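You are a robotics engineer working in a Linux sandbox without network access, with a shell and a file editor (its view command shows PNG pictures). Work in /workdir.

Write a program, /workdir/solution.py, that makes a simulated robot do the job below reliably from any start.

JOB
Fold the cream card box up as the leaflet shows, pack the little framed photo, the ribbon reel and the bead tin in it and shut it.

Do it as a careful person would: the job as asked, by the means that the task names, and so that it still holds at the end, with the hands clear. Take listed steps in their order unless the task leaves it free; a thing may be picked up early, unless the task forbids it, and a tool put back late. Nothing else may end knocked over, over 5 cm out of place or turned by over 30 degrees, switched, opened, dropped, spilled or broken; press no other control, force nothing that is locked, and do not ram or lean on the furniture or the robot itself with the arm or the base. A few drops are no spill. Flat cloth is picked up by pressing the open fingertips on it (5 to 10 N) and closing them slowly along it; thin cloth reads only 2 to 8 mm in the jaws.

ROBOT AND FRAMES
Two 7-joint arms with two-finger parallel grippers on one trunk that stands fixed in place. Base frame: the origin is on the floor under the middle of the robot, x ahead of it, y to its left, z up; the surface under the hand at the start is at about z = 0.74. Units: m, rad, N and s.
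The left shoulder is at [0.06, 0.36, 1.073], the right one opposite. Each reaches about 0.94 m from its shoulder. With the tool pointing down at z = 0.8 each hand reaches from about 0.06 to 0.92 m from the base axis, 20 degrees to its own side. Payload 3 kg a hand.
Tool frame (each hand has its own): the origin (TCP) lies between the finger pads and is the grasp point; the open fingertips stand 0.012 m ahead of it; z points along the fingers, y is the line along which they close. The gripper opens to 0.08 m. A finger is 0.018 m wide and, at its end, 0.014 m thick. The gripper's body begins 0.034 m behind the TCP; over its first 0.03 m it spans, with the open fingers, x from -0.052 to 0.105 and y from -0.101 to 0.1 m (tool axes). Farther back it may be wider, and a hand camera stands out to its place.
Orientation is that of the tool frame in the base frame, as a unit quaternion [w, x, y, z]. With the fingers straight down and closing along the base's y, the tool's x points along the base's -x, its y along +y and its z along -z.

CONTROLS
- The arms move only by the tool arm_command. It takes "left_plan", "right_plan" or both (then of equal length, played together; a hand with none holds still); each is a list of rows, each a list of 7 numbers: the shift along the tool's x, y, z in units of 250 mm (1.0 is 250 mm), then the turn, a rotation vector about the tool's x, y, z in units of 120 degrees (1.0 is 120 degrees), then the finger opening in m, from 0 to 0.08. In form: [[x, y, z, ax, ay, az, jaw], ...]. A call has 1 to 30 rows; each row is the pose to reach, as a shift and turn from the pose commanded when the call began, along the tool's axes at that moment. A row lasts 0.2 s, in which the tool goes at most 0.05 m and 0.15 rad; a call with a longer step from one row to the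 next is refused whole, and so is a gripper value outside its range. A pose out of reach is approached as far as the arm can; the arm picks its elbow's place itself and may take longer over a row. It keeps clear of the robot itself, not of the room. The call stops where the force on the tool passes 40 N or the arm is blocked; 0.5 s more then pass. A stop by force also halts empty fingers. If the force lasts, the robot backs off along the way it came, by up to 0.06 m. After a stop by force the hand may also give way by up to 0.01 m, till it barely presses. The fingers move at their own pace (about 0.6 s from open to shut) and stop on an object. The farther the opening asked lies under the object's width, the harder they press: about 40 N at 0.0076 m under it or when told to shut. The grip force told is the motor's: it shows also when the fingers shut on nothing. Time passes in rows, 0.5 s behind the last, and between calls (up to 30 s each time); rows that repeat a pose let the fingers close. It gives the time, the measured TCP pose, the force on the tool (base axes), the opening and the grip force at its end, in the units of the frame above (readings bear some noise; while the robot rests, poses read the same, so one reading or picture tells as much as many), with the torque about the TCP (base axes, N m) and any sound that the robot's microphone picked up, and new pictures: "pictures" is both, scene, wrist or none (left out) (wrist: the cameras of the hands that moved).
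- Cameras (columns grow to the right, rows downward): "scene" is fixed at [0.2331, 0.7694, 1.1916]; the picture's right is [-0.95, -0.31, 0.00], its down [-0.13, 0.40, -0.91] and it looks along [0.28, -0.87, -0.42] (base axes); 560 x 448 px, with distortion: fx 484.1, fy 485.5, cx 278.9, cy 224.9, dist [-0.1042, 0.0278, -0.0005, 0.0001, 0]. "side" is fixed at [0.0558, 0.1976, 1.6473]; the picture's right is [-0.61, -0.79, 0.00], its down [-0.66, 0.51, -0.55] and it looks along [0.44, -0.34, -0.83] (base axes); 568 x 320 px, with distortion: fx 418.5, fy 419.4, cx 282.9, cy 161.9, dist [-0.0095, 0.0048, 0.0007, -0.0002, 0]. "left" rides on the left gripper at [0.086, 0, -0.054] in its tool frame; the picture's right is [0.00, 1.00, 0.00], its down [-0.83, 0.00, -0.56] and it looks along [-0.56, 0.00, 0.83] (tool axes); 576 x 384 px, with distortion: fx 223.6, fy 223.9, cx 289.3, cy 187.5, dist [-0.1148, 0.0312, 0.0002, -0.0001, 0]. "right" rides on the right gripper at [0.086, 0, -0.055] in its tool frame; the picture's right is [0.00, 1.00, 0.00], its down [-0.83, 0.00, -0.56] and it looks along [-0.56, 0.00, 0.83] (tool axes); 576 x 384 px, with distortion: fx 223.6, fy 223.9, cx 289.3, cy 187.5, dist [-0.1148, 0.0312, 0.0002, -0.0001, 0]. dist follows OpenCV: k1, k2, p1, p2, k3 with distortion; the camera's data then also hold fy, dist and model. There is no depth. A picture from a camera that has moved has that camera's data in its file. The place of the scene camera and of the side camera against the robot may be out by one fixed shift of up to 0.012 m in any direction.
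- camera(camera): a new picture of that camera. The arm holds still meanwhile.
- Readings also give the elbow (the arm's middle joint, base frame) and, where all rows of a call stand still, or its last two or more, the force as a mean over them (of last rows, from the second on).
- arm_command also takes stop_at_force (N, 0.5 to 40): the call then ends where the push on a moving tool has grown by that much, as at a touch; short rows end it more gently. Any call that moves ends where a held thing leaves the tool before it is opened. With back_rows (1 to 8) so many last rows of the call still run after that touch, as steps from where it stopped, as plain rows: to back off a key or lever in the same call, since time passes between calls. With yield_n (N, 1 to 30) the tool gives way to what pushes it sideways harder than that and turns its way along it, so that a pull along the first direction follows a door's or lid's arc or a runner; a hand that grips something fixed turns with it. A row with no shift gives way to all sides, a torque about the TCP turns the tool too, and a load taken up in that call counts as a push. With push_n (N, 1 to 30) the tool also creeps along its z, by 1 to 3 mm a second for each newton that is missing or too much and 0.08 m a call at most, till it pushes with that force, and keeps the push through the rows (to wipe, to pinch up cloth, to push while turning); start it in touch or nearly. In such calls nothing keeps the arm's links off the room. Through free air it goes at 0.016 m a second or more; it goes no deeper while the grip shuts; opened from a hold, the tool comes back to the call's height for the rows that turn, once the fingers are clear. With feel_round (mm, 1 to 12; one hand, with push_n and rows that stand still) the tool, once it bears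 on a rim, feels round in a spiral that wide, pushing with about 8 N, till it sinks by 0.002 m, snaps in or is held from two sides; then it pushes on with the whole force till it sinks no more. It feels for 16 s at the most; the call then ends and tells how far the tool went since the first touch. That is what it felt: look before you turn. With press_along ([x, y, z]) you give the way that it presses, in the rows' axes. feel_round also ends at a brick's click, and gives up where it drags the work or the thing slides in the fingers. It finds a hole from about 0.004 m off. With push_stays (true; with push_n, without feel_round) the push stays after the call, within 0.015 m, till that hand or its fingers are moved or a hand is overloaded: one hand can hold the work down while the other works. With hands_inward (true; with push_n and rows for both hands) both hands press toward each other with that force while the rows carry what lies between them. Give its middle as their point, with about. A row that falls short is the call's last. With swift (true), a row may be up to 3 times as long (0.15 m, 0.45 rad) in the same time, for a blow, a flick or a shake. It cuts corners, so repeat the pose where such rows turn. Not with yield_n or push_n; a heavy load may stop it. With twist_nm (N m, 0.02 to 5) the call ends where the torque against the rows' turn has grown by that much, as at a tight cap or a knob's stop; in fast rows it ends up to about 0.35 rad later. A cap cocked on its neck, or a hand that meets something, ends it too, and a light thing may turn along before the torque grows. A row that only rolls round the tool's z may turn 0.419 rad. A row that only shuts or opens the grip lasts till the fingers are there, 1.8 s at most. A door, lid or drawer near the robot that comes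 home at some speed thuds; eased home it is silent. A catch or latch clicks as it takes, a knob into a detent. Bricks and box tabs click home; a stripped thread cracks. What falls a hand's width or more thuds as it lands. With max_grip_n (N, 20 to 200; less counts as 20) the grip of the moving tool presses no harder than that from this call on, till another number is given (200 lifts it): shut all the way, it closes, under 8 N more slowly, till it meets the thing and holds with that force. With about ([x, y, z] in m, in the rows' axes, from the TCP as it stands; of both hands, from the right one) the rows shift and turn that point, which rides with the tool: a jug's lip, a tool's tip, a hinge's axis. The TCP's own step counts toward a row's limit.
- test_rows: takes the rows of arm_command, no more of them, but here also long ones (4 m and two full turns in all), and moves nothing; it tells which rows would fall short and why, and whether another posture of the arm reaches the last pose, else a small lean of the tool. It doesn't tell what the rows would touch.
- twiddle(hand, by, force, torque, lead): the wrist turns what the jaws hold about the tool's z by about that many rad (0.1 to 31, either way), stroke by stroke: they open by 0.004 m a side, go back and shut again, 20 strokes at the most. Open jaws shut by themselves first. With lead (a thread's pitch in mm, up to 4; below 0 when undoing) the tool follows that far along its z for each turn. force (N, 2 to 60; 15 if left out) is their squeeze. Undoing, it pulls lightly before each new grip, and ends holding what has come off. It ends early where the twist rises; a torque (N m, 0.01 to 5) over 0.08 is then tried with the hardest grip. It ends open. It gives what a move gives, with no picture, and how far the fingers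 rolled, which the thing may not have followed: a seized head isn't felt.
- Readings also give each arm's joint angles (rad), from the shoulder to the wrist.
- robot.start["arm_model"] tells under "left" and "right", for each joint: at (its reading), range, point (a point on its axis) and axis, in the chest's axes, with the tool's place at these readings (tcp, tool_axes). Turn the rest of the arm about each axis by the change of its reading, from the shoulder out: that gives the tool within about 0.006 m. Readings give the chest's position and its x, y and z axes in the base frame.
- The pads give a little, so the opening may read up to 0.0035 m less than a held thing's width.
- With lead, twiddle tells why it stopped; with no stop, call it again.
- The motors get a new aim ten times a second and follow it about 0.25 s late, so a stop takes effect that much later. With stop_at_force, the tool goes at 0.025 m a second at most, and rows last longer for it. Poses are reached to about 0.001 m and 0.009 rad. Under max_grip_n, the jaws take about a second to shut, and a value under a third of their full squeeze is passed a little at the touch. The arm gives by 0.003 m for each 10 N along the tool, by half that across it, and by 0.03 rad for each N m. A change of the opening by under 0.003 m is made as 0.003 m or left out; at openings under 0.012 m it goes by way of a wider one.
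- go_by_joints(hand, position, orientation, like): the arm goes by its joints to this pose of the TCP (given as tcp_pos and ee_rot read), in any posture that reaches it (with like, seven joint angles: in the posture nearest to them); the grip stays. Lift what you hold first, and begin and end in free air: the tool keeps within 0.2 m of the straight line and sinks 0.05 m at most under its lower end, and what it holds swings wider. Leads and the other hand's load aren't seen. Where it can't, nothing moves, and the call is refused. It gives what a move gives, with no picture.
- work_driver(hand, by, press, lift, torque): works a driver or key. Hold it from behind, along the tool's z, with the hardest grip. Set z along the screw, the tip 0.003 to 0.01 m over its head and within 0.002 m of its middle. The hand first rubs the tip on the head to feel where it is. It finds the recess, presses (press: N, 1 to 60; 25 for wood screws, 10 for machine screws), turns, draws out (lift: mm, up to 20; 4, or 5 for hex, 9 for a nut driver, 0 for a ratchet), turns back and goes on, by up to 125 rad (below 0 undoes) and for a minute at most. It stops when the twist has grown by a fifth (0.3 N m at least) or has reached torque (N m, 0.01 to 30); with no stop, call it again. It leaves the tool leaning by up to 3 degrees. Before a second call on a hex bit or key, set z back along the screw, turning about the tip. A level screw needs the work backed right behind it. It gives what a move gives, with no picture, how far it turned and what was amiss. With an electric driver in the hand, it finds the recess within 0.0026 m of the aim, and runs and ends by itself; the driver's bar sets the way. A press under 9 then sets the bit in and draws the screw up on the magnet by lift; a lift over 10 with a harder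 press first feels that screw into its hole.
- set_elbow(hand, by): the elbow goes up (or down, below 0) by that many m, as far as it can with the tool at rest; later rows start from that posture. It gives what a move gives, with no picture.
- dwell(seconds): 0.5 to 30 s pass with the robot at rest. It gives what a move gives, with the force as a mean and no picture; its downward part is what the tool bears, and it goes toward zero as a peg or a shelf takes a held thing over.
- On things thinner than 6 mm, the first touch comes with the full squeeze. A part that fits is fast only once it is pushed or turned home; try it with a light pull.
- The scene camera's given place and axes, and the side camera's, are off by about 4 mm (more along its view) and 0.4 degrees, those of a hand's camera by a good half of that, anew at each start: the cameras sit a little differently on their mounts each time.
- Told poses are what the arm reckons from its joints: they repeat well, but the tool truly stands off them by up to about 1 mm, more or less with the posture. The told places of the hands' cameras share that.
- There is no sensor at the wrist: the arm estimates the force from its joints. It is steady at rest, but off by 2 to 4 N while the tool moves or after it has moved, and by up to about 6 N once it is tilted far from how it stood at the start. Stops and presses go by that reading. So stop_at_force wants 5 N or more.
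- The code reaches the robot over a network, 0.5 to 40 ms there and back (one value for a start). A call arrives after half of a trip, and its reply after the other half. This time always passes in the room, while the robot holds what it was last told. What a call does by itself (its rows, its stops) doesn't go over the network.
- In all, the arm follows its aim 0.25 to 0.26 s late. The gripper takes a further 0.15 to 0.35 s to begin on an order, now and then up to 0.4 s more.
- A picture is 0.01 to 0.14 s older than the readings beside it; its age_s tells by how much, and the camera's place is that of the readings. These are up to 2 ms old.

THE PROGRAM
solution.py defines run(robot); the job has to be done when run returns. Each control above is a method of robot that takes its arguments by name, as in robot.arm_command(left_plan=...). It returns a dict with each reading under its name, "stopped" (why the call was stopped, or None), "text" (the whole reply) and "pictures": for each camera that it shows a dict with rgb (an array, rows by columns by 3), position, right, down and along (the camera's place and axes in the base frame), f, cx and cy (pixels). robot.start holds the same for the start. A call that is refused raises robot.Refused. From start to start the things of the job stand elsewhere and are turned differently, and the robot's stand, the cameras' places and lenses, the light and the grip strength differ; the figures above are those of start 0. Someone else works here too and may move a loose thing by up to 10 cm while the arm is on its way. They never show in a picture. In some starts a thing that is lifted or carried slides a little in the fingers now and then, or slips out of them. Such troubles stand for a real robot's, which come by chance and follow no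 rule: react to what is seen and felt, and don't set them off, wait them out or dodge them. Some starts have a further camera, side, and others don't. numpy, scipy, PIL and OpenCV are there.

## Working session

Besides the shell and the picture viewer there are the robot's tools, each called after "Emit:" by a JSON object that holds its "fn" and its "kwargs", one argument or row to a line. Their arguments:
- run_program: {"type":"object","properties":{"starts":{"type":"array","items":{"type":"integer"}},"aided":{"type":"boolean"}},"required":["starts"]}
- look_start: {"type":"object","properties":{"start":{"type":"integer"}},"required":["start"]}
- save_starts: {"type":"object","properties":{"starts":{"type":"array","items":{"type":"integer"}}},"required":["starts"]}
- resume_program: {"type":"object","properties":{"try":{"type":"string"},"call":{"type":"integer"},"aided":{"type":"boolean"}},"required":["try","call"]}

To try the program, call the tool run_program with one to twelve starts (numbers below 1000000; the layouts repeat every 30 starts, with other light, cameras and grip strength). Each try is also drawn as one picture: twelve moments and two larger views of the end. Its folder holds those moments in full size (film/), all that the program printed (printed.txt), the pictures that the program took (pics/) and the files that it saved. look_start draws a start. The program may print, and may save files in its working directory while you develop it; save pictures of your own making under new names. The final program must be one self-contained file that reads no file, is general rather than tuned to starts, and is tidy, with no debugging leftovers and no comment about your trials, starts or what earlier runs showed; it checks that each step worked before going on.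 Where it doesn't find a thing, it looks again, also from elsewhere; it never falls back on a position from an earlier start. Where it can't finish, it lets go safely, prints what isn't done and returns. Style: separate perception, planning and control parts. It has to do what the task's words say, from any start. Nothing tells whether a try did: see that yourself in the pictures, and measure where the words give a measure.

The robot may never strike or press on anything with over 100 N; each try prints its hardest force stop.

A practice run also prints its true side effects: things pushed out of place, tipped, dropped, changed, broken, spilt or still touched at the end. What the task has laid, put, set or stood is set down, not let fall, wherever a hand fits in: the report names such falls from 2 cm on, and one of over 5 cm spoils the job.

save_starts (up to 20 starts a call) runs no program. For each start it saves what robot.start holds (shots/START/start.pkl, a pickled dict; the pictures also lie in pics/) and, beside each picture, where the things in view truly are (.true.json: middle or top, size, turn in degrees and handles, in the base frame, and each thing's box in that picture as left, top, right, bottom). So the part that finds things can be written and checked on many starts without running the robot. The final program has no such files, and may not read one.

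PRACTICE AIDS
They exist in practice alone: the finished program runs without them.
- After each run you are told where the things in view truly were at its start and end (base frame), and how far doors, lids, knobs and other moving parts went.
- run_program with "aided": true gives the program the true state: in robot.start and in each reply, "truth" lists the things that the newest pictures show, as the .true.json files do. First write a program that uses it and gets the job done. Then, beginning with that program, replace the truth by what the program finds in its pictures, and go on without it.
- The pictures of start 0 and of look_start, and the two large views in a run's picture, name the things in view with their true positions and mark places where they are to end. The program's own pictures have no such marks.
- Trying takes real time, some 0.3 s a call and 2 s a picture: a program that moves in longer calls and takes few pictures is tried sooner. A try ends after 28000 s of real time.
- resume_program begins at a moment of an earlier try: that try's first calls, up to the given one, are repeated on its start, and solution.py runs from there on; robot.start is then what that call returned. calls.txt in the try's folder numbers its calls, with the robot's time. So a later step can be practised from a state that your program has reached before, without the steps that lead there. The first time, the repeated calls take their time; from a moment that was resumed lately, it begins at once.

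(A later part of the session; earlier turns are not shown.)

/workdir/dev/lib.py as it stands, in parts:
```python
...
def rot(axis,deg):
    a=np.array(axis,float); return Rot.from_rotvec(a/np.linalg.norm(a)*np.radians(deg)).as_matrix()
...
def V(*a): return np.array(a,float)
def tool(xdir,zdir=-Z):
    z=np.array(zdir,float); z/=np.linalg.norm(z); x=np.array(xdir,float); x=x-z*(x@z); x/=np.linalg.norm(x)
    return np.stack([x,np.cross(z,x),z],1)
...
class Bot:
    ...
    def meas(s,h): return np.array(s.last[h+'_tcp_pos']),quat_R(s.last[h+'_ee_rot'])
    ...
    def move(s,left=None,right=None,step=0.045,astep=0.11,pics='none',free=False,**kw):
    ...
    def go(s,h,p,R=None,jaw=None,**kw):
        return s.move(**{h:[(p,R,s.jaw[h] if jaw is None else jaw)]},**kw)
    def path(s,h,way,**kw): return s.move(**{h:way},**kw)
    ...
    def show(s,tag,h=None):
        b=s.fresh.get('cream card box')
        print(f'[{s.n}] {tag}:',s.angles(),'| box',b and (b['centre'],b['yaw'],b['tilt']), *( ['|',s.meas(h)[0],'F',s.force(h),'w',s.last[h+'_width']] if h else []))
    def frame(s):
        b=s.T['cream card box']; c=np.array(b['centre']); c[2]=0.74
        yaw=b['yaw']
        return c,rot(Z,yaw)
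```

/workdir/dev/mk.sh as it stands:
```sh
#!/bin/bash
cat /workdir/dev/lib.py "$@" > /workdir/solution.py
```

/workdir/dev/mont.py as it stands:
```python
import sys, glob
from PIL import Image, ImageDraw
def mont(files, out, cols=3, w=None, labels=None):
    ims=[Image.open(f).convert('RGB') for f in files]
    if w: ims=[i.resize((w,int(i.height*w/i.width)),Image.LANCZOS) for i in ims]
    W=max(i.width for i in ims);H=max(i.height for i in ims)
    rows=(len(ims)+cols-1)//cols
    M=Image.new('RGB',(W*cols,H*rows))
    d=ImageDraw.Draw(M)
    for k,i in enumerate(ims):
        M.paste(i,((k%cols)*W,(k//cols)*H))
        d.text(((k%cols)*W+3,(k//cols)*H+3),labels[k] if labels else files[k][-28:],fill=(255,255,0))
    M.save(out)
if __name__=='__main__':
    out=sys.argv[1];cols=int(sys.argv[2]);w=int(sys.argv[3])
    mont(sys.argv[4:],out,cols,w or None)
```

Emit:
{"fn": "run_program", "kwargs": {
  "starts": [5],
  "aided": true
}}

```text
start 5: the program ran to its end; ended at 31 s after 20 calls; force stops 0; side effects: none; picture: runs/013_start5/film.png
truly, at the start (base frame, m): cream card box middle [0.512, -0.013, 0.741], turned -177.0 degrees; little framed photo middle [0.645, 0.23, 0.748], turned -71.0 degrees; cream card box inside top [0.512, -0.014, 0.743], turned -177.0 degrees; ribbon reel middle [0.509, 0.235, 0.749], turned -103.0 degrees; bead tin middle [0.553, -0.365, 0.749], turned -85.0 degrees; cream card box lid middle [0.521, -0.206, 0.741], turned to 0.0 degrees (shut 90.0, open 0.0); cream card box right lid wing middle [0.422, -0.213, 0.741], turned to 0.0 degrees (shut 90.0, open 0.0); cream card box back wall middle [0.516, -0.112, 0.741], turned to -0.0 degrees (shut 90.0, open 0.0); cream card box lid flap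 middle [0.525, -0.295, 0.741], turned to 0.0 degrees (shut 90.0, open 0.0); cream card box right back ear middle [0.408, -0.117, 0.741], turned to 0.0 degrees (shut 90.0, open 0.0); cream card box left front ear middle [0.616, 0.094, 0.741], turned to -0.0 degrees (shut 90.0, open 0.0); cream card box inner wall middle [0.504, 0.138, 0.741], turned to 0.0 degrees (shut 90.0, open 0.0); cream card box left lid wing middle [0.62, -0.204, 0.741], turned to 0.0 degrees (shut 90.0, open 0.0); cream card box wall top middle [0.506, 0.112, 0.741], turned to -0.0 degrees (shut 90.0, open 0.0); cream card box front wall middle [0.507, 0.086, 0.741], turned to -0.0 degrees (shut 90.0, open 0.0); cream card box left back ear middle [0.625, -0.106, 0.741], turned to 0.0 degrees (shut 90.0, open 0.0)
truly, at the end (base frame, m): cream card box middle [0.502, -0.025, 0.742], turned -177.0 degrees; little framed photo middle [0.645, 0.23, 0.748], turned -71.0 degrees; cream card box inside top [0.502, -0.027, 0.743], turned -177.0 degrees; ribbon reel middle [0.509, 0.235, 0.749], turned -103.0 degrees; bead tin middle [0.553, -0.365, 0.749], turned -85.0 degrees; cream card box right side middle [0.393, -0.031, 0.742], turned to 0.1 degrees (shut 90.0, open 0.0); cream card box left side middle [0.611, -0.02, 0.742], turned to -0.0 degrees (shut 90.0, open 0.0); cream card box right back ear middle [0.398, -0.129, 0.742], turned to 0.1 degrees (shut 90.0, open 0.0); cream card box left back ear middle [0.616, -0.119, 0.742], turned to 0.1 degrees (shut 90.0, open 0.0); cream card box left front ear middle [0.606, 0.081, 0.742], turned to 0.1 degrees (shut 90.0, open 0.0); cream card box right front ear middle [0.388, 0.071, 0.742], turned to -0.0 degrees (shut 90.0, open 0.0);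 cream card box back wall middle [0.507, -0.125, 0.742], turned to -0.0 degrees (shut 90.0, open 0.0); cream card box front wall middle [0.497, 0.074, 0.742], turned to 0.0 degrees (shut 90.0, open 0.0); gift box leaflet middle [0.85, 0.009, 0.873], turned -90.0 degrees; cream card box wall top middle [0.496, 0.1, 0.742], turned to 0.0 degrees (shut 90.0, open 0.0); cream card box right lid wing middle [0.412, -0.226, 0.742], turned to 0.0 degrees (shut 90.0, open 0.0)
truly, parts that move: cream card box lid turns from 90 (shut) to 0 (open) degrees: 0 at the start, 0 to 0 on the way, -0 at the end; cream card box right lid wing turns from 90 (shut) to 0 (open) degrees: 0 at the start, 0 to 0 on the way, 0 at the end; cream card box back wall turns from 90 (shut) to 0 (open) degrees: -0 at the start, -0 to -0 on the way, -0 at the end; cream card box lid flap turns from 90 (shut) to 0 (open) degrees: 0 at the start, 0 to 0 on the way, 0 at the end; cream card box right back ear turns from 90 (shut) to 0 (open) degrees: 0 at the start, 0 to 0.1 on the way, 0.1 at the end; cream card box left front ear turns from 90 (shut) to 0 (open) degrees: -0 at the start, -0 to 0.1 on the way, 0.1 at the end; cream card box inner wall turns from 90 (shut) to 0 (open) degrees: 0 at the start, 0 to 0 on the way, 0 at the end; cream card box left lid wing turns from 90 (shut) to 0 (open) degrees: 0 at the start, 0 to 0 on the way, 0 at the end
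[3] touch:  | box ([0.512, -0.013, 0.741], -177.0, 0) | [ 0.5129 -0.0332  0.758 ] F [-2.1 -0.7  1.4] w 0.08
[4] press:  | box ([0.512, -0.013, 0.741], -177.0, 0) | [ 0.5129 -0.0332  0.7578] F [-3.8 -1.6  6.1] w 0.08
[5] drag:  | box ([0.502, -0.025, 0.741], -177.0, 0) | [ 0.4939 -0.0634  0.7579] F [-0.7  0.3  6.3] w 0.08
[6] turn:  | box ([0.502, -0.025, 0.741], -177.0, 0) | [ 0.4939 -0.0634  0.7579] F [-0.5  0.   6.4] w 0.08
[7] off:  | box ([0.502, -0.026, 0.742], -177.0, 0) | [ 0.493  -0.0634  0.8357] F [-0.6 -0.4 -0.2] w 0.08
[-0.1734 -0.0091 -0.9848]
   ! 11 left hand out of reach, approached as far as the arm can: row 2 (row 2: the arm would meet the other arm; short by 0.008 m and 0.017 rad)
   ! 12 left hand out of reach, approached as far as the arm can: row 7 (row 7: the arm would meet the other arm; short by 0.004 m and 0.0 rad)
[12] card 6.1:  | box ([0.502, -0.026, 0.742], -177.0, 0) | [ 0.3737 -0.0322  0.7621] F [-0.2 -0.3  0.2] w 0.0
[13] card 0.4:  | box ([0.502, -0.026, 0.742], -177.0, 0) | [ 0.6289 -0.0192  0.7565] F [-0.1  0.2 -0.2] w 0.0
   ! 14 left hand out of reach, approached as far as the arm can: row 1 (row 1: the arm would meet the other arm; short by 0.003 m and 0.0 rad)
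{'left': np.float64(125.00150511921318), 'right': np.float64(123.56720110162604)}
[15] sq:  | box ([0.504, -0.025, 0.742], -177.0, 0) | [ 0.3702 -0.0321  0.7593] F [-0.8 -0.2  0.5] w 0.0
[15] sq:  | box ([0.504, -0.025, 0.742], -177.0, 0) | [ 0.6323 -0.0192  0.7565] F [-1.4 -0.5  0. ] w 0.0
[16] a12:  | box ([0.502, -0.025, 0.742], -177.0, 0) | [ 0.3737 -0.0332  0.7691] F [ 0.6 -1.2  0.9] w 0.0
[-1.   0.9 -0.5]
[17] a24:  | box ([0.502, -0.025, 0.742], -177.0, 0) | [ 0.3759 -0.0324  0.7776] F [ 0.4 -0.5  0.3] w 0.0
[-0.7 -0.9 -0.4]
[18] a36:  | box ([0.502, -0.025, 0.742], -177.0, 0) | [ 0.3807 -0.0321  0.7852] F [ 0.3 -0.9  0. ] w 0.0
[-0.1 -0.1 -0.8]
   ! 19 stopped in row 3 (left hand): the arm was blocked (arm near the other arm); the commanded pose is now the measured one
[19] a48:  | box ([0.502, -0.025, 0.742], -177.0, 0) | [ 0.3811 -0.0329  0.7868] F [-0.1  0.  -1.1] w 0.0
[-0.6 -0.3 -1. ]
[20] off:  | box ([0.502, -0.025, 0.742], -177.0, 0)
```

```bash
cd /workdir; ls runs/013_start5/film; python3 dev/mont.py out/m1.png 2 0 runs/013_start5/film/08* runs/013_start5/film/11*
```

```text
00_0s.png
01_6s.png
02_6s.png
03_12s.png
04_18s.png
05_18s.png
06_24s.png
07_24s.png
08_30s.png
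09_31s.png
10_31s.png
11_31s.png
```

View /workdir/out/m1.png

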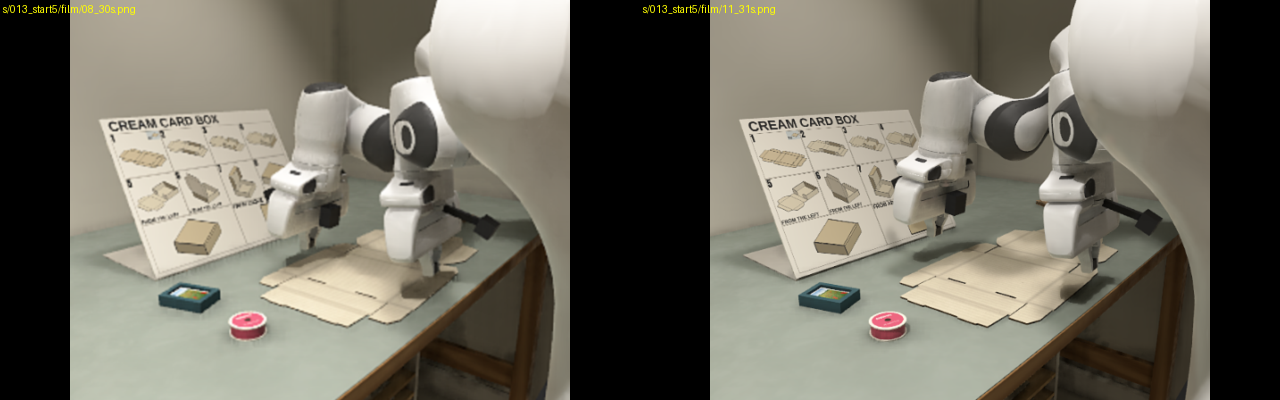

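```bash
cd /workdir; cat > dev/e2.py <<'EOF'

def steer(b,goal,yaw):
    c,B=b.frame(); W=lambda x,y,z: c+B@V(x,y,z)/1000
    ex=B[:,0]; ey=B[:,1]
    R=tool(-ey,rot(ex,-20)@-Z); tip=V(8.7,0,12)/1000
    R=tool(ey,rot(ex,30)@-Z); tip=V(-8.7,0,12)/1000
    print(R[:,2],R@tip)
    h='left'
    b.move(left=[(W(0,-70,60)-R@tip,R,0.08)],right=[(V(0.45,-0.35,0.98),tool(-X),0.08)],free=True)
    b.go(h,W(0,-70,7)-R@tip,free=True)
    b.go(h,W(0,-70,-3)-R@tip,stop_at_force=5,step=0.0015); b.show('touch %.1f'%((b.meas(h)[0]+R@tip)[2]*1000-740),h)
    p=b.cmd[h][0]-V(0,0,0.001)
    b.go(h,p); b.show('press',h)
    y0=b.T['cream card box']['yaw']; dy=(yaw-y0+180)%360-180
    way=[]
    for t in np.linspace(0.1,1,10):
        Q=rot(Z,dy*t); cc=c+(V(*goal,0.74)-c)*t
        way.append((cc+Q@(p-c),Q@R))
    b.path(h,way,step=0.01,astep=0.05); b.show('drag',h)
    b.go(h,b.cmd[h][0]+V(0,0,0.08),free=True); b.show('off',h)

def run(robot):
    b=Bot(robot)
    steer(b,(0.50,-0.02),140)
EOF
dev/mk.sh dev/e2.py
```

```text
(no output)
```

Emit:
{"fn": "run_program", "kwargs": {
  "starts": [5],
  "aided": true
}}

```text
start 5: the program ran to its end; ended at 12 s after 6 calls; force stops 0; side effects: none; picture: runs/014_start5/film.png
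truly, at the start (base frame, m): cream card box middle [0.512, -0.013, 0.741], turned -177.0 degrees; little framed photo middle [0.645, 0.23, 0.748], turned -71.0 degrees; cream card box inside top [0.512, -0.014, 0.743], turned -177.0 degrees; ribbon reel middle [0.509, 0.235, 0.749], turned -103.0 degrees; bead tin middle [0.553, -0.365, 0.749], turned -85.0 degrees; cream card box lid middle [0.521, -0.206, 0.741], turned to 0.0 degrees (shut 90.0, open 0.0); cream card box right lid wing middle [0.422, -0.213, 0.741], turned to 0.0 degrees (shut 90.0, open 0.0); cream card box back wall middle [0.516, -0.112, 0.741], turned to -0.0 degrees (shut 90.0, open 0.0); cream card box lid flap middle [0.525, -0.295, 0.741], turned to 0.0 degrees (shut 90.0, open 0.0); cream card box right back ear middle [0.408, -0.117, 0.741], turned to 0.0 degrees (shut 90.0, open 0.0); cream card box left front ear middle [0.616, 0.094, 0.741], turned to -0.0 degrees (shut 90.0, open 0.0); cream card box inner wall middle [0.504, 0.138, 0.741], turned to 0.0 degrees (shut 90.0, open 0.0); cream card box left lid wing middle [0.62, -0.204, 0.741], turned to 0.0 degrees (shut 90.0, open 0.0); cream card box wall top middle [0.506, 0.112, 0.741], turned to -0.0 degrees (shut 90.0, open 0.0); cream card box front wall middle [0.507, 0.086, 0.741], turned to -0.0 degrees (shut 90.0, open 0.0); cream card box left back ear middle [0.625, -0.106, 0.741], turned to 0.0 degrees (shut 90.0, open 0.0)
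truly, at the end (base frame, m): cream card box middle [0.518, -0.026, 0.741], turned 170.0 degrees; little framed photo middle [0.645, 0.23, 0.748], turned -71.0 degrees; cream card box inside top [0.518, -0.028, 0.743], turned 170.0 degrees; ribbon reel middle [0.509, 0.235, 0.749], turned -103.0 degrees; bead tin middle [0.553, -0.365, 0.749], turned -85.0 degrees; cream card box front wall middle [0.536, 0.072, 0.741], turned to 0.0 degrees (shut 90.0, open 0.0); cream card box wall top middle [0.541, 0.097, 0.742], turned to 0.0 degrees (shut 90.0, open 0.0); cream card box inner wall middle [0.546, 0.122, 0.742], turned to 0.0 degrees (shut 90.0, open 0.0); cream card box left front ear middle [0.644, 0.054, 0.742], turned to 0.0 degrees (shut 90.0, open 0.0); cream card box left side middle [0.626, -0.046, 0.742], turned to 0.1 degrees (shut 90.0, open 0.0); cream card box right front ear middle [0.429, 0.094, 0.742], turned to 0.0 degrees (shut 90.0, open 0.0); cream card box right side middle [0.411, -0.006, 0.742], turned to 0.0 degrees (shut 90.0, open 0.0); cream card box back wall middle [0.5, -0.124, 0.741], turned to -0.0 degrees (shut 90.0, open 0.0); cream card box left back ear middle [0.608, -0.143, 0.742], turned to 0.0 degrees (shut 90.0, open 0.0); cream card box right back ear middle [0.393, -0.103, 0.742], turned to 0.0 degrees (shut 90.0, open 0.0); cream card box lid flap middle [0.467, -0.304, 0.741], turned to 0.0 degrees (shut 90.0, open 0.0)
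truly, parts that move: cream card box lid turns from 90 (shut) to 0 (open) degrees: 0 at the start, 0 to 0 on the way, 0 at the end; cream card box right lid wing turns from 90 (shut) to 0 (open) degrees: 0 at the start, 0 to 0 on the way, 0 at the end; cream card box back wall turns from 90 (shut) to 0 (open) degrees: -0 at the start, -0 to -0 on the way, -0 at the end; cream card box lid flap turns from 90 (shut) to 0 (open) degrees: 0 at the start, 0 to 0 on the way, 0 at the end; cream card box right back ear turns from 90 (shut) to 0 (open) degrees: 0 at the start, 0 to 0 on the way, 0 at the end; cream card box left front ear turns from 90 (shut) to 0 (open) degrees: -0 at the start, -0 to -0 on the way, 0 at the end; cream card box inner wall turns from 90 (shut) to 0 (open) degrees: 0 at the start, 0 to 0 on the way, 0 at the end; cream card box left lid wing turns from 90 (shut) to 0 (open) degrees: 0 at the start, 0 to 0 on the way, 0 at the end
[ 0.0262 -0.4993 -0.866 ] [-0.0001  0.0015 -0.0147]
[3] touch 2.8:  | box ([0.512, -0.013, 0.741], -177.0, 0) | [0.5084 0.0556 0.7575] F [-1.8  0.   0.8] w 0.08
[4] press:  | box ([0.512, -0.013, 0.741], -177.0, 0) | [0.5084 0.0555 0.7574] F [-2.1 -0.4  3.3] w 0.08
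[5] drag:  | box ([0.518, -0.026, 0.741], 170.0, 0) | [0.5444 0.0338 0.7585] F [-2.6  2.5  9.3] w 0.08
[6] off:  | box ([0.518, -0.026, 0.741], 170.0, 0) | [0.5438 0.0331 0.8363] F [-1.1 -0.5  1.3] w 0.08
```

```bash
cd /workdir; ls; ls runs; cat dev/lib.py; cat dev/e1.py; cat dev/common.py
```

```text
dev
out
pics
runs
shots
solution.py
start0
003_start23
004_start9
005_start9
006_start9
007_start9
008_start9
009_start9
010_start9
011_start9
012_start5
013_start5
014_start5
import numpy as np, cv2
from scipy.spatial.transform import Rotation as Rot
np.set_printoptions(precision=4,suppress=True,linewidth=200)
def quat_R(q): return Rot.from_quat([q[1],q[2],q[3],q[0]]).as_matrix()
def R_quat(R):
    q=Rot.from_matrix(R).as_quat(); return [q[3],q[0],q[1],q[2]]
def rot(axis,deg):
    a=np.array(axis,float); return Rot.from_rotvec(a/np.linalg.norm(a)*np.radians(deg)).as_matrix()
X,Y,Z=np.eye(3)
DOWN=np.diag([-1.,1.,-1.])
def V(*a): return np.array(a,float)
def tool(xdir,zdir=-Z):
    z=np.array(zdir,float); z/=np.linalg.norm(z); x=np.array(xdir,float); x=x-z*(x@z); x/=np.linalg.norm(x)
    return np.stack([x,np.cross(z,x),z],1)
SHORT={'right side':'Rs','left side':'Ls','right front ear':'RFe','left front ear':'LFe','right back ear':'RBe','left back ear':'LBe','front wall':'F','wall top':'T','inner wall':'I','back wall':'B','lid':'L','lid flap':'Fl','right lid wing':'Rw','left lid wing':'Lw'}
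class Bot:
    def __init__(s,robot):
        s.r=robot; s.last=robot.start; s.T={}; s.n=0
        s.cmd={h:[np.array(s.last[h+'_tcp_pos']),quat_R(s.last[h+'_ee_rot'])] for h in ('left','right')}
        s.jaw={h:min(0.08,max(0,s.last[h+'_width'])) for h in s.cmd}
        s.note(s.last)
    def note(s,r):
        s.last=r
        tr=r.get('truth')
        if isinstance(tr,dict): tr=tr.get('things')
        s.fresh={}
        for t in tr or []:
            s.T[t['name']]=t; s.fresh[t['name']]=t
    def meas(s,h): return np.array(s.last[h+'_tcp_pos']),quat_R(s.last[h+'_ee_rot'])
    def force(s,h): return np.array(s.last[h+'_contact_force'])
    def split(s,h,R):
        z=R[:,2]; ax=np.cross(-Z,z); n=np.linalg.norm(ax)
        t=ax/n*np.arctan2(n,-z[2]) if n>1e-9 else np.zeros(3)
        x=Rot.from_rotvec(-t).apply(R[:,0]); sg=1 if h=='left' else -1
        az=(sg*np.arctan2(x[1],x[0])+np.radians(81))%(2*np.pi)-np.radians(81)
        return np.r_[t,sg*az]
    def join(s,q): return Rot.from_rotvec(q[:3]).as_matrix()@tool([np.cos(q[3]),np.sin(q[3]),0])
    def dense(s,h,way,step,astep):
        p0,R0=s.cmd[h]; j0=s.jaw[h]; out=[]
        for w in way:
            p=np.array(w[0],float); R=R0 if w[1] is None else w[1]; j=w[2] if len(w)>2 else j0
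            q0,q=s.split(h,R0),s.split(h,R)
            n=int(max(np.linalg.norm(p-p0)/step,(np.linalg.norm((q-q0)[:3])*0.6+np.linalg.norm(q-q0)*0.75)/astep)-1e-6)+1
            for k in range(1,n+1): out.append((p0+(p-p0)*k/n,s.join(q0+(q-q0)*k/n),j))
            p0,R0,j0=p,R,j
        return out
    def move(s,left=None,right=None,step=0.045,astep=0.11,pics='none',free=False,**kw):
        P={h:s.dense(h,w,step,astep) for h,w in (('left',left),('right',right)) if w}
        n=max(len(v) for v in P.values())
        for h in P: P[h]+= [P[h][-1]]*(n-len(P[h]))
        i=0
        while i<n:
            j=min(n,i+30)
            for h in P:
                for k in range(i,j):
                    if np.linalg.norm(Rot.from_matrix(s.cmd[h][1].T@P[h][k][1]).as_rotvec())>2.0: j=min(j,k); break
            a={}
            for h in P:
                p0,R0=s.cmd[h]
                a[h+'_plan']=[[float(v) for v in list(R0.T@(p-p0)/0.25)+list(Rot.from_matrix(R0.T@R).as_rotvec()/np.radians(120))+[jw]] for p,R,jw in P[h][i:j]]
            r=s.r.arm_command(**a,pictures=pics if j==n else 'none',**kw); s.n+=1
            s.note(r)
            for h in P:
                p,R,jw=P[h][j-1]; s.jaw[h]=jw
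                pm,Rm=s.meas(h)
                if r['stopped'] or 'push_n' in kw or np.linalg.norm(pm-p)>0.008:
                    s.cmd[h]=[pm,Rm if r['stopped'] or np.linalg.norm(pm-p)>0.008 else R]
                elif free:
                    s.cmd[h]=[p+0.4*(pm-p),R@Rot.from_rotvec(0.3*Rot.from_matrix(R.T@Rm).as_rotvec()).as_matrix()]
                else: s.cmd[h]=[p,R]
            ex=[l for l in r['text'].split('\n') if not l.startswith(('left_','right_','chest','clock','left joints allow','right joints allow','stops so far'))]
            if ex and not (r['stopped'] and 'changed by as much' in r['text'] and len(ex)==1): print('   !',s.n,' | '.join(ex).replace('the force on the tool changed by as much as was asked; the commanded pose now lies on the row\'s line, as far along as the tool got','touch')[:220])
            if r['stopped'] or any(np.linalg.norm(s.cmd[h][0]-P[h][j-1][0])>0.006 for h in P): break
            i=j
        return r
    def go(s,h,p,R=None,jaw=None,**kw):
        return s.move(**{h:[(p,R,s.jaw[h] if jaw is None else jaw)]},**kw)
    def path(s,h,way,**kw): return s.move(**{h:way},**kw)
    def cam(s,c):
        r=s.r.camera(camera=c); s.n+=1; s.note(r); return r
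    def angles(s):
        return ' '.join(f"{v}={s.fresh['cream card box '+k]['now']:.1f}" for k,v in SHORT.items() if 'cream card box '+k in s.fresh and abs(s.fresh['cream card box '+k]['now'])>0.5)
    def show(s,tag,h=None):
        b=s.fresh.get('cream card box')
        print(f'[{s.n}] {tag}:',s.angles(),'| box',b and (b['centre'],b['yaw'],b['tilt']), *( ['|',s.meas(h)[0],'F',s.force(h),'w',s.last[h+'_width']] if h else []))
    def frame(s):
        b=s.T['cream card box']; c=np.array(b['centre']); c[2]=0.74
        yaw=b['yaw']
        return c,rot(Z,yaw)

def run(robot):
    b=Bot(robot); c,B=b.frame()
    W=lambda x,y,z: c+B@V(x,y,z)/1000
    RH=tool(-Y,rot(X,25)@-Z)
    RL=tool(-X)
    b.move(left=[(W(170,-60,120),RL,0.04)],right=[(W(0,66,80),RH,0.04)],free=True)
    b.go('right',W(0,66,25),free=True)
    b.go('right',W(0,66,5),stop_at_force=5,step=0.003)
    b.path('right',[b.cmd['right']]*5,push_n=25,push_stays=True,press_along=list(RH.T@-Z)); b.show('hold','right')
    ang=lambda: b.fresh.get('cream card box right side',{}).get('now')
    def attempt(tag,R,jaw,pt,y,dz=0.5,d=3.0):
        c,B=b.frame(); W=lambda x,y,z: c+B@V(x,y,z)/1000
        off=R@V(*pt)/1000
        b.go('left',W(141,y,40)-off,R,jaw,free=True)
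        b.go('left',W(138,y,4)-off,R,jaw,free=True)
        b.go('left',W(138,y,-8)-off,stop_at_force=5,step=0.001); b.show('table','left')
        z=(b.cmd['left'][0]+off)[2]*1000-740; z0=z; z+=dz
        b.go('left',W(138,y,z)-off)
        b.go('left',W(120,y,z)-off,stop_at_force=6,step=0.001); b.show('edge','left')
        x=(B.T@(b.cmd['left'][0]+off-c))[0]*1000; x0=x
        r=x-d-86.5
        arc=lambda a,dr=0,dz=0:(W(86.5+(r+dr)*np.cos(np.radians(a)),y,z+dz+(r+dr)*np.sin(np.radians(a)))-off,R)
        for aa in ((0,0,3,6,9,12),(15,18),(21,24),(27,30),(33,36),(39,42)):
            b.path('left',[arc(a) for a in aa]); b.show(f'a{aa[-1]}','left')
        return W,off
    W,off=attempt('outer',tool(Y),0.0,(0,13,12),-55)
    b.go('left',b.cmd['left'][0]+V(-0.001,0,-0.008)); b.show('down','left')
    y=-55
    def pos(a,r=32,off=off): 
        a=np.radians(a); return W(86.5+r*np.cos(a)+1.5*np.sin(a),y,1.5+r*np.sin(a)-1.5*np.cos(a))-off
    b.go('left',W(150,y,22)-off); b.show('rest','left')
    b.go('left',W(150,y,5)-off,pics='both')
import json,glob,pickle,numpy as np,cv2
def truth(s):
    T={}
    for f in glob.glob(f'/workdir/shots/{s}/pics/*.true.json'):
        for t in json.load(open(f))['things']: T.setdefault(t['name'],t)
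    return T
def loadpic(png):
    c=json.load(open(png[:-4]+'.json'))
    c={k:(np.array(v) if isinstance(v,list) else v) for k,v in c.items()}
    c['rgb']=cv2.imread(png)[:,:,::-1].copy()
    return c
def proj(c,P):
    d=P-c['position']; z=d@c['along']; x=d@c['right']/z; y=d@c['down']/z
    k1,k2,p1,p2,k3=c['dist']; r2=x*x+y*y; g=1+k1*r2+k2*r2*r2
    xd=x*g+2*p1*x*y+p2*(r2+2*x*x); yd=y*g+p1*(r2+2*y*y)+2*p2*x*y
    return np.stack([c['f']*xd+c['cx'],c['fy']*yd+c['cy']],-1)
```

View /workdir/start0/pics/000_scene.png

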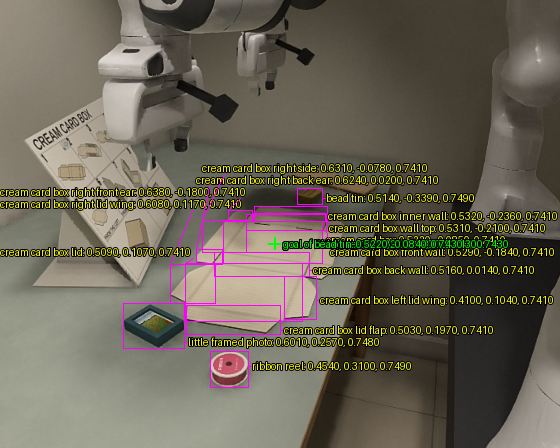

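```bash
cd /workdir; ls out dev; cat dev/top.py; cat runs/013_start5/solution.py | sed -n '/^def run/,$p'; tail -30 runs/013_start5/printed.txt; cat shots/5/pics/000_scene.true.json | head -c 3000
```

```text
dev:
common.py
e1.py
e2.py
lib.py
mk.sh
mont.py
top.py

out:
l1.png
l2.png
l3.png
m1.png
m2.png
rect.png
import sys; sys.path.insert(0,'/workdir/dev')
from common import *
def top(c,x0=0.1,x1=1.1,y0=-0.65,y1=0.55,res=0.003,z=0.74):
    xs=np.arange(x1,x0,-res); ys=np.arange(y1,y0,-res)
    X,Y=np.meshgrid(xs,ys,indexing='ij'); P=np.stack([X,Y,np.full_like(X,z)],-1)
    uv=proj(c,P).astype(np.float32)
    d=P-c['position']; zz=d@c['along']; bad=(zz<0.01)|(np.linalg.norm(d,axis=-1)/np.maximum(zz,1e-6)>2.3)
    uv[bad]=-10
    return cv2.remap(c['rgb'],uv[...,0],uv[...,1],cv2.INTER_LINEAR)
if __name__=='__main__':
    ims=[]
    for s in map(int,sys.argv[2:]):
        im=top(loadpic(f'/workdir/shots/{s}/pics/000_{sys.argv[1]}.png')).copy()
        for x in np.arange(0.2,1.1,0.1):
            v=int((1.1-x)/0.003); cv2.line(im,(0,v),(400,v),(255,255,0),1) if 0 else None
            for y in np.arange(-0.6,0.55,0.1): cv2.circle(im,(int((0.55-y)/0.003),v),1,(255,0,0) if abs(y)>0.01 else (0,0,255),-1)
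            cv2.putText(im,'%.1f'%x,(0,v),0,0.35,(255,255,0),1)
        cv2.putText(im,str(s),(200,15),0,0.6,(255,255,0),2)
        ims.append(im)
    while len(ims)%5: ims.append(ims[0]*0)
    cv2.imwrite('/workdir/out/m1.png',np.concatenate([np.concatenate(ims[i:i+5],1) for i in range(0,len(ims),5)],0)[:,:,::-1])
def run(robot):
    b=Bot(robot); c,B=b.frame()
    W=lambda x,y,z: c+B@V(x,y,z)/1000
    # drag test
    R=tool(Y*0-X,rot(Y,25)@-Z)
    b.move(left=[(V(0.45,0.3,0.95),R,0.08)],right=[(W(0,20,80),R,0.08)],free=True)
    b.go('right',W(0,20,21),free=True)
    b.go('right',W(0,20,5),stop_at_force=5,step=0.002); b.show('touch','right')
    p=b.cmd['right'][0]-V(0,0,0.002)
    b.go('right',p); b.show('press','right')
    b.go('right',p+V(-0.02,-0.03,0),step=0.008); b.show('drag','right')
    b.go('right',p+V(-0.02,-0.03,0),R,astep=0.04); b.show('turn','right')
    b.go('right',p+V(-0.02,-0.03,0.08),free=True); b.show('off','right')
    c,B=b.frame()
    ex=B[:,0]; ey=B[:,1]
    S={'left':1,'right':-1}
    def ori(h,lean): return tool(S[h]*ex,rot(ey,-S[h]*lean)@-Z)   # lean>0: hand leans inward
    print(ori('left',10)[:,2])
    tip=V(-8.7,0,12)/1000
    def P(h,x,z,lean,jaw=0.0,y=0): 
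        R=ori(h,lean); return (W(S[h]*x,y,z)-R@tip,R,jaw)
    L=8
    b.path('right',[P('right',150,90,0)],free=True); b.path('left',[P('left',150,90,0)],free=True)
    b.move(**{h:[P(h,120,7,L)] for h in S},free=True)
    z0={}
    for h in S:
        b.path(h,[P(h,120,-3,L)],stop_at_force=5,step=0.0015); 
        z0[h]=(b.cmd[h][0]+b.cmd[h][1]@tip)[2]*1000-740-3; b.show('card %.1f'%z0[h],h)
    b.move(**{h:[P(h,120,6+z0[h],L),P(h,137,6+z0[h],L),P(h,137,2+z0[h],L),P(h,137,0.7+z0[h],L)] for h in S})
    b.move(**{h:[P(h,125,0.7+z0[h],L)] for h in S},stop_at_force=6,step=0.001)
    x0={h:S[h]*(B.T@(b.cmd[h][0]+b.cmd[h][1]@tip-c))[0]*1000 for h in S}
    print(x0); b.show('sq','left'); b.show('sq','right')
    d=2.0
    def arc(h,a,d=d):
        r=45.5-d; a=np.radians(a)
        return P(h,x0[h]-45.5+r*np.cos(a),z0[h]+0.7+r*np.sin(a),L)
    for aa in ((0,0,3,6,9,12),(15,18,21,24),(27,30,33,36),(39,42,45,48)):
        b.move(**{h:[arc(h,a) for a in aa] for h in S}); b.show(f'a{aa[-1]}','left'); print(b.force('right'))
    b.move(**{h:[P(h,145,45,L)] for h in S},pics='both'); b.show('off')
[3] touch:  | box ([0.512, -0.013, 0.741], -177.0, 0) | [ 0.5129 -0.0332  0.758 ] F [-2.1 -0.7  1.4] w 0.08
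[4] press:  | box ([0.512, -0.013, 0.741], -177.0, 0) | [ 0.5129 -0.0332  0.7578] F [-3.8 -1.6  6.1] w 0.08
[5] drag:  | box ([0.502, -0.025, 0.741], -177.0, 0) | [ 0.4939 -0.0634  0.7579] F [-0.7  0.3  6.3] w 0.08
[6] turn:  | box ([0.502, -0.025, 0.741], -177.0, 0) | [ 0.4939 -0.0634  0.7579] F [-0.5  0.   6.4] w 0.08
[7] off:  | box ([0.502, -0.026, 0.742], -177.0, 0) | [ 0.493  -0.0634  0.8357] F [-0.6 -0.4 -0.2] w 0.08
[-0.1734 -0.0091 -0.9848]
   ! 11 left hand out of reach, approached as far as the arm can: row 2 (row 2: the arm would meet the other arm; short by 0.008 m and 0.017 rad)
   ! 12 left hand out of reach, approached as far as the arm can: row 7 (row 7: the arm would meet the other arm; short by 0.004 m and 0.0 rad)
[12] card 6.1:  | box ([0.502, -0.026, 0.742], -177.0, 0) | [ 0.3737 -0.0322  0.7621] F [-0.2 -0.3  0.2] w 0.0
[13] card 0.4:  | box ([0.502, -0.026, 0.742], -177.0, 0) | [ 0.6289 -0.0192  0.7565] F [-0.1  0.2 -0.2] w 0.0
   ! 14 left hand out of reach, approached as far as the arm can: row 1 (row 1: the arm would meet the other arm; short by 0.003 m and 0.0 rad)
{'left': np.float64(125.00150511921318), 'right': np.float64(123.56720110162604)}
[15] sq:  | box ([0.504, -0.025, 0.742], -177.0, 0) | [ 0.3702 -0.0321  0.7593] F [-0.8 -0.2  0.5] w 0.0
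[15] sq:  | box ([0.504, -0.025, 0.742], -177.0, 0) | [ 0.6323 -0.0192  0.7565] F [-1.4 -0.5  0. ] w 0.0
[16] a12:  | box ([0.502, -0.025, 0.742], -177.0, 0) | [ 0.3737 -0.0332  0.7691] F [ 0.6 -1.2  0.9] w 0.0
[-1.   0.9 -0.5]
[17] a24:  | box ([0.502, -0.025, 0.742], -177.0, 0) | [ 0.3759 -0.0324  0.7776] F [ 0.4 -0.5  0.3] w 0.0
[-0.7 -0.9 -0.4]
[18] a36:  | box ([0.502, -0.025, 0.742], -177.0, 0) | [ 0.3807 -0.0321  0.7852] F [ 0.3 -0.9  0. ] w 0.0
[-0.1 -0.1 -0.8]
   ! 19 stopped in row 3 (left hand): the arm was blocked (arm near the other arm); the commanded pose is now the measured one
[19] a48:  | box ([0.502, -0.025, 0.742], -177.0, 0) | [ 0.3811 -0.0329  0.7868] F [-0.1  0.  -1.1] w 0.0
[-0.6 -0.3 -1. ]
[20] off:  | box ([0.502, -0.025, 0.742], -177.0, 0)
{"time_s": 0.0, "things": [{"name": "cream card box", "centre": [0.512, -0.013, 0.741], "size": [0.173, 0.153, 0.003], "yaw": -177.0, "tilt": 0, "foot_top_z": [0.74, 0.743], "box": [243, 284, 392, 342]}, {"name": "little framed photo", "centre": [0.645, 0.23, 0.748], "size": [0.054, 0.074, 0.017], "yaw": -71.0, "tilt": 0, "foot_top_z": [0.74, 0.757], "box": [99, 316, 168, 352]}, {"name": "cream card box inside", "top": [0.512, -0.014, 0.743], "size": [0.146, 0.116], "yaw": -177.0}, {"name": "ribbon reel", "centre": [0.509, 0.235, 0.749], "size": [0.05, 0.05, 0.018], "yaw": -103.0, "tilt": 0, "foot_top_z": [0.74, 0.758], "box": [178, 348, 220, 383]}, {"name": "bead tin", "centre": [0.553, -0.365, 0.749], "size": [0.062, 0.042, 0.018], "yaw": -85.0, "tilt": 0, "foot_top_z": [0.74, 0.758], "box": [386, 242, 415, 260]}, {"name": "cream card box lid", "centre": [0.521, -0.206, 0.741], "moves": "turns", "axis": [-1.0, -0.05, 0.0], "pivot": [0.518, -0.134, 0.741], "now": 0.0, "shut_open": [90.0, 0.0], "box": [318, 258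, 434, 298]}, {"name": "cream card box right lid wing", "centre": [0.422, -0.213, 0.741], "handles": [[0.411, -0.224, 0.741]], "moves": "turns", "axis": [-0.05, 1.0, 0.0], "pivot": [0.439, -0.21, 0.741], "now": 0.0, "shut_open": [90.0, 0.0], "box": [403, 275, 449, 298]}, {"name": "cream card box back wall", "centre": [0.516, -0.112, 0.741], "moves": "turns", "axis": [-1.0, -0.05, 0.0], "pivot": [0.515, -0.089, 0.741], "now": -0.0, "shut_open": [90.0, 0.0], "box": [300, 276, 404, 307]}, {"name": "cream card box lid flap", "centre": [0.525, -0.295, 0.741], "handles": [[0.526, -0.306, 0.741]], "moves": "turns", "axis": [-1.0, -0.05, 0.0], "pivot": [0.524, -0.277, 0.741], "now": 0.0, "shut_open": [90.0, 0.0], "box": [357, 256, 432, 274]}, {"name": "cream card box right back ear", "centre": [0.408, -0.117, 0.741], "handles": [[0.413, -0.135, 0.741]], "moves": "turns", "axis": [-1.0, -0.05, 0.0], "pivot": [0.406, -0.091, 0.741], "now": 0.0, "shut_open": [90.0, 0.0], "box": [393, 296, 425, 313]}, {"name": "cream card box left front ear", "centre": [0.616, 0.094, 0.741], "handles": [[0.605, 0.116, 0.741]], "moves": "turns", "axis": [1.0, 0.05, 0.0], "pivot": [0.618, 0.066, 0.741], "now": -0.0, "shut_open": [90.0, 0.0], "box": [201, 304, 243, 324]}, {"name": "cream card box inner wall", "centre": [0.504, 0.138, 0.741], "handles": [[0.504, 0.152, 0.741]], "moves": "turns", "axis": [1.0, 0.05, 0.0], "pivot": [0.506, 0.116, 0.741], "now": 0.0, "shut_open": [90.0, 0.0], "box": [202, 323, 320, 369]}, {"name": "cream card box left lid wing", "centre": [0.62, -0.204, 0.741], "handles": [[0.633, -0.213, 0.741]], "moves": "turns", "axis": [0.05, -1.0, 0.0], "pivot": [0.603, -0.202, 0.741], "now": 0.0, "shut_open": [90.0, 0.0], "box": [313, 258, 352, 277]}, {"name": "cream card box wall top",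 "centre": [0.506, 0.112, 0.741], "moves": "turns", "axis": [1.0, 0.05, 0.0], "pivot": [0.506, 0.109, 0.741], "now": -0.0, "shut_open": [90.0, 0.0], "box": [222, 321, 322
```

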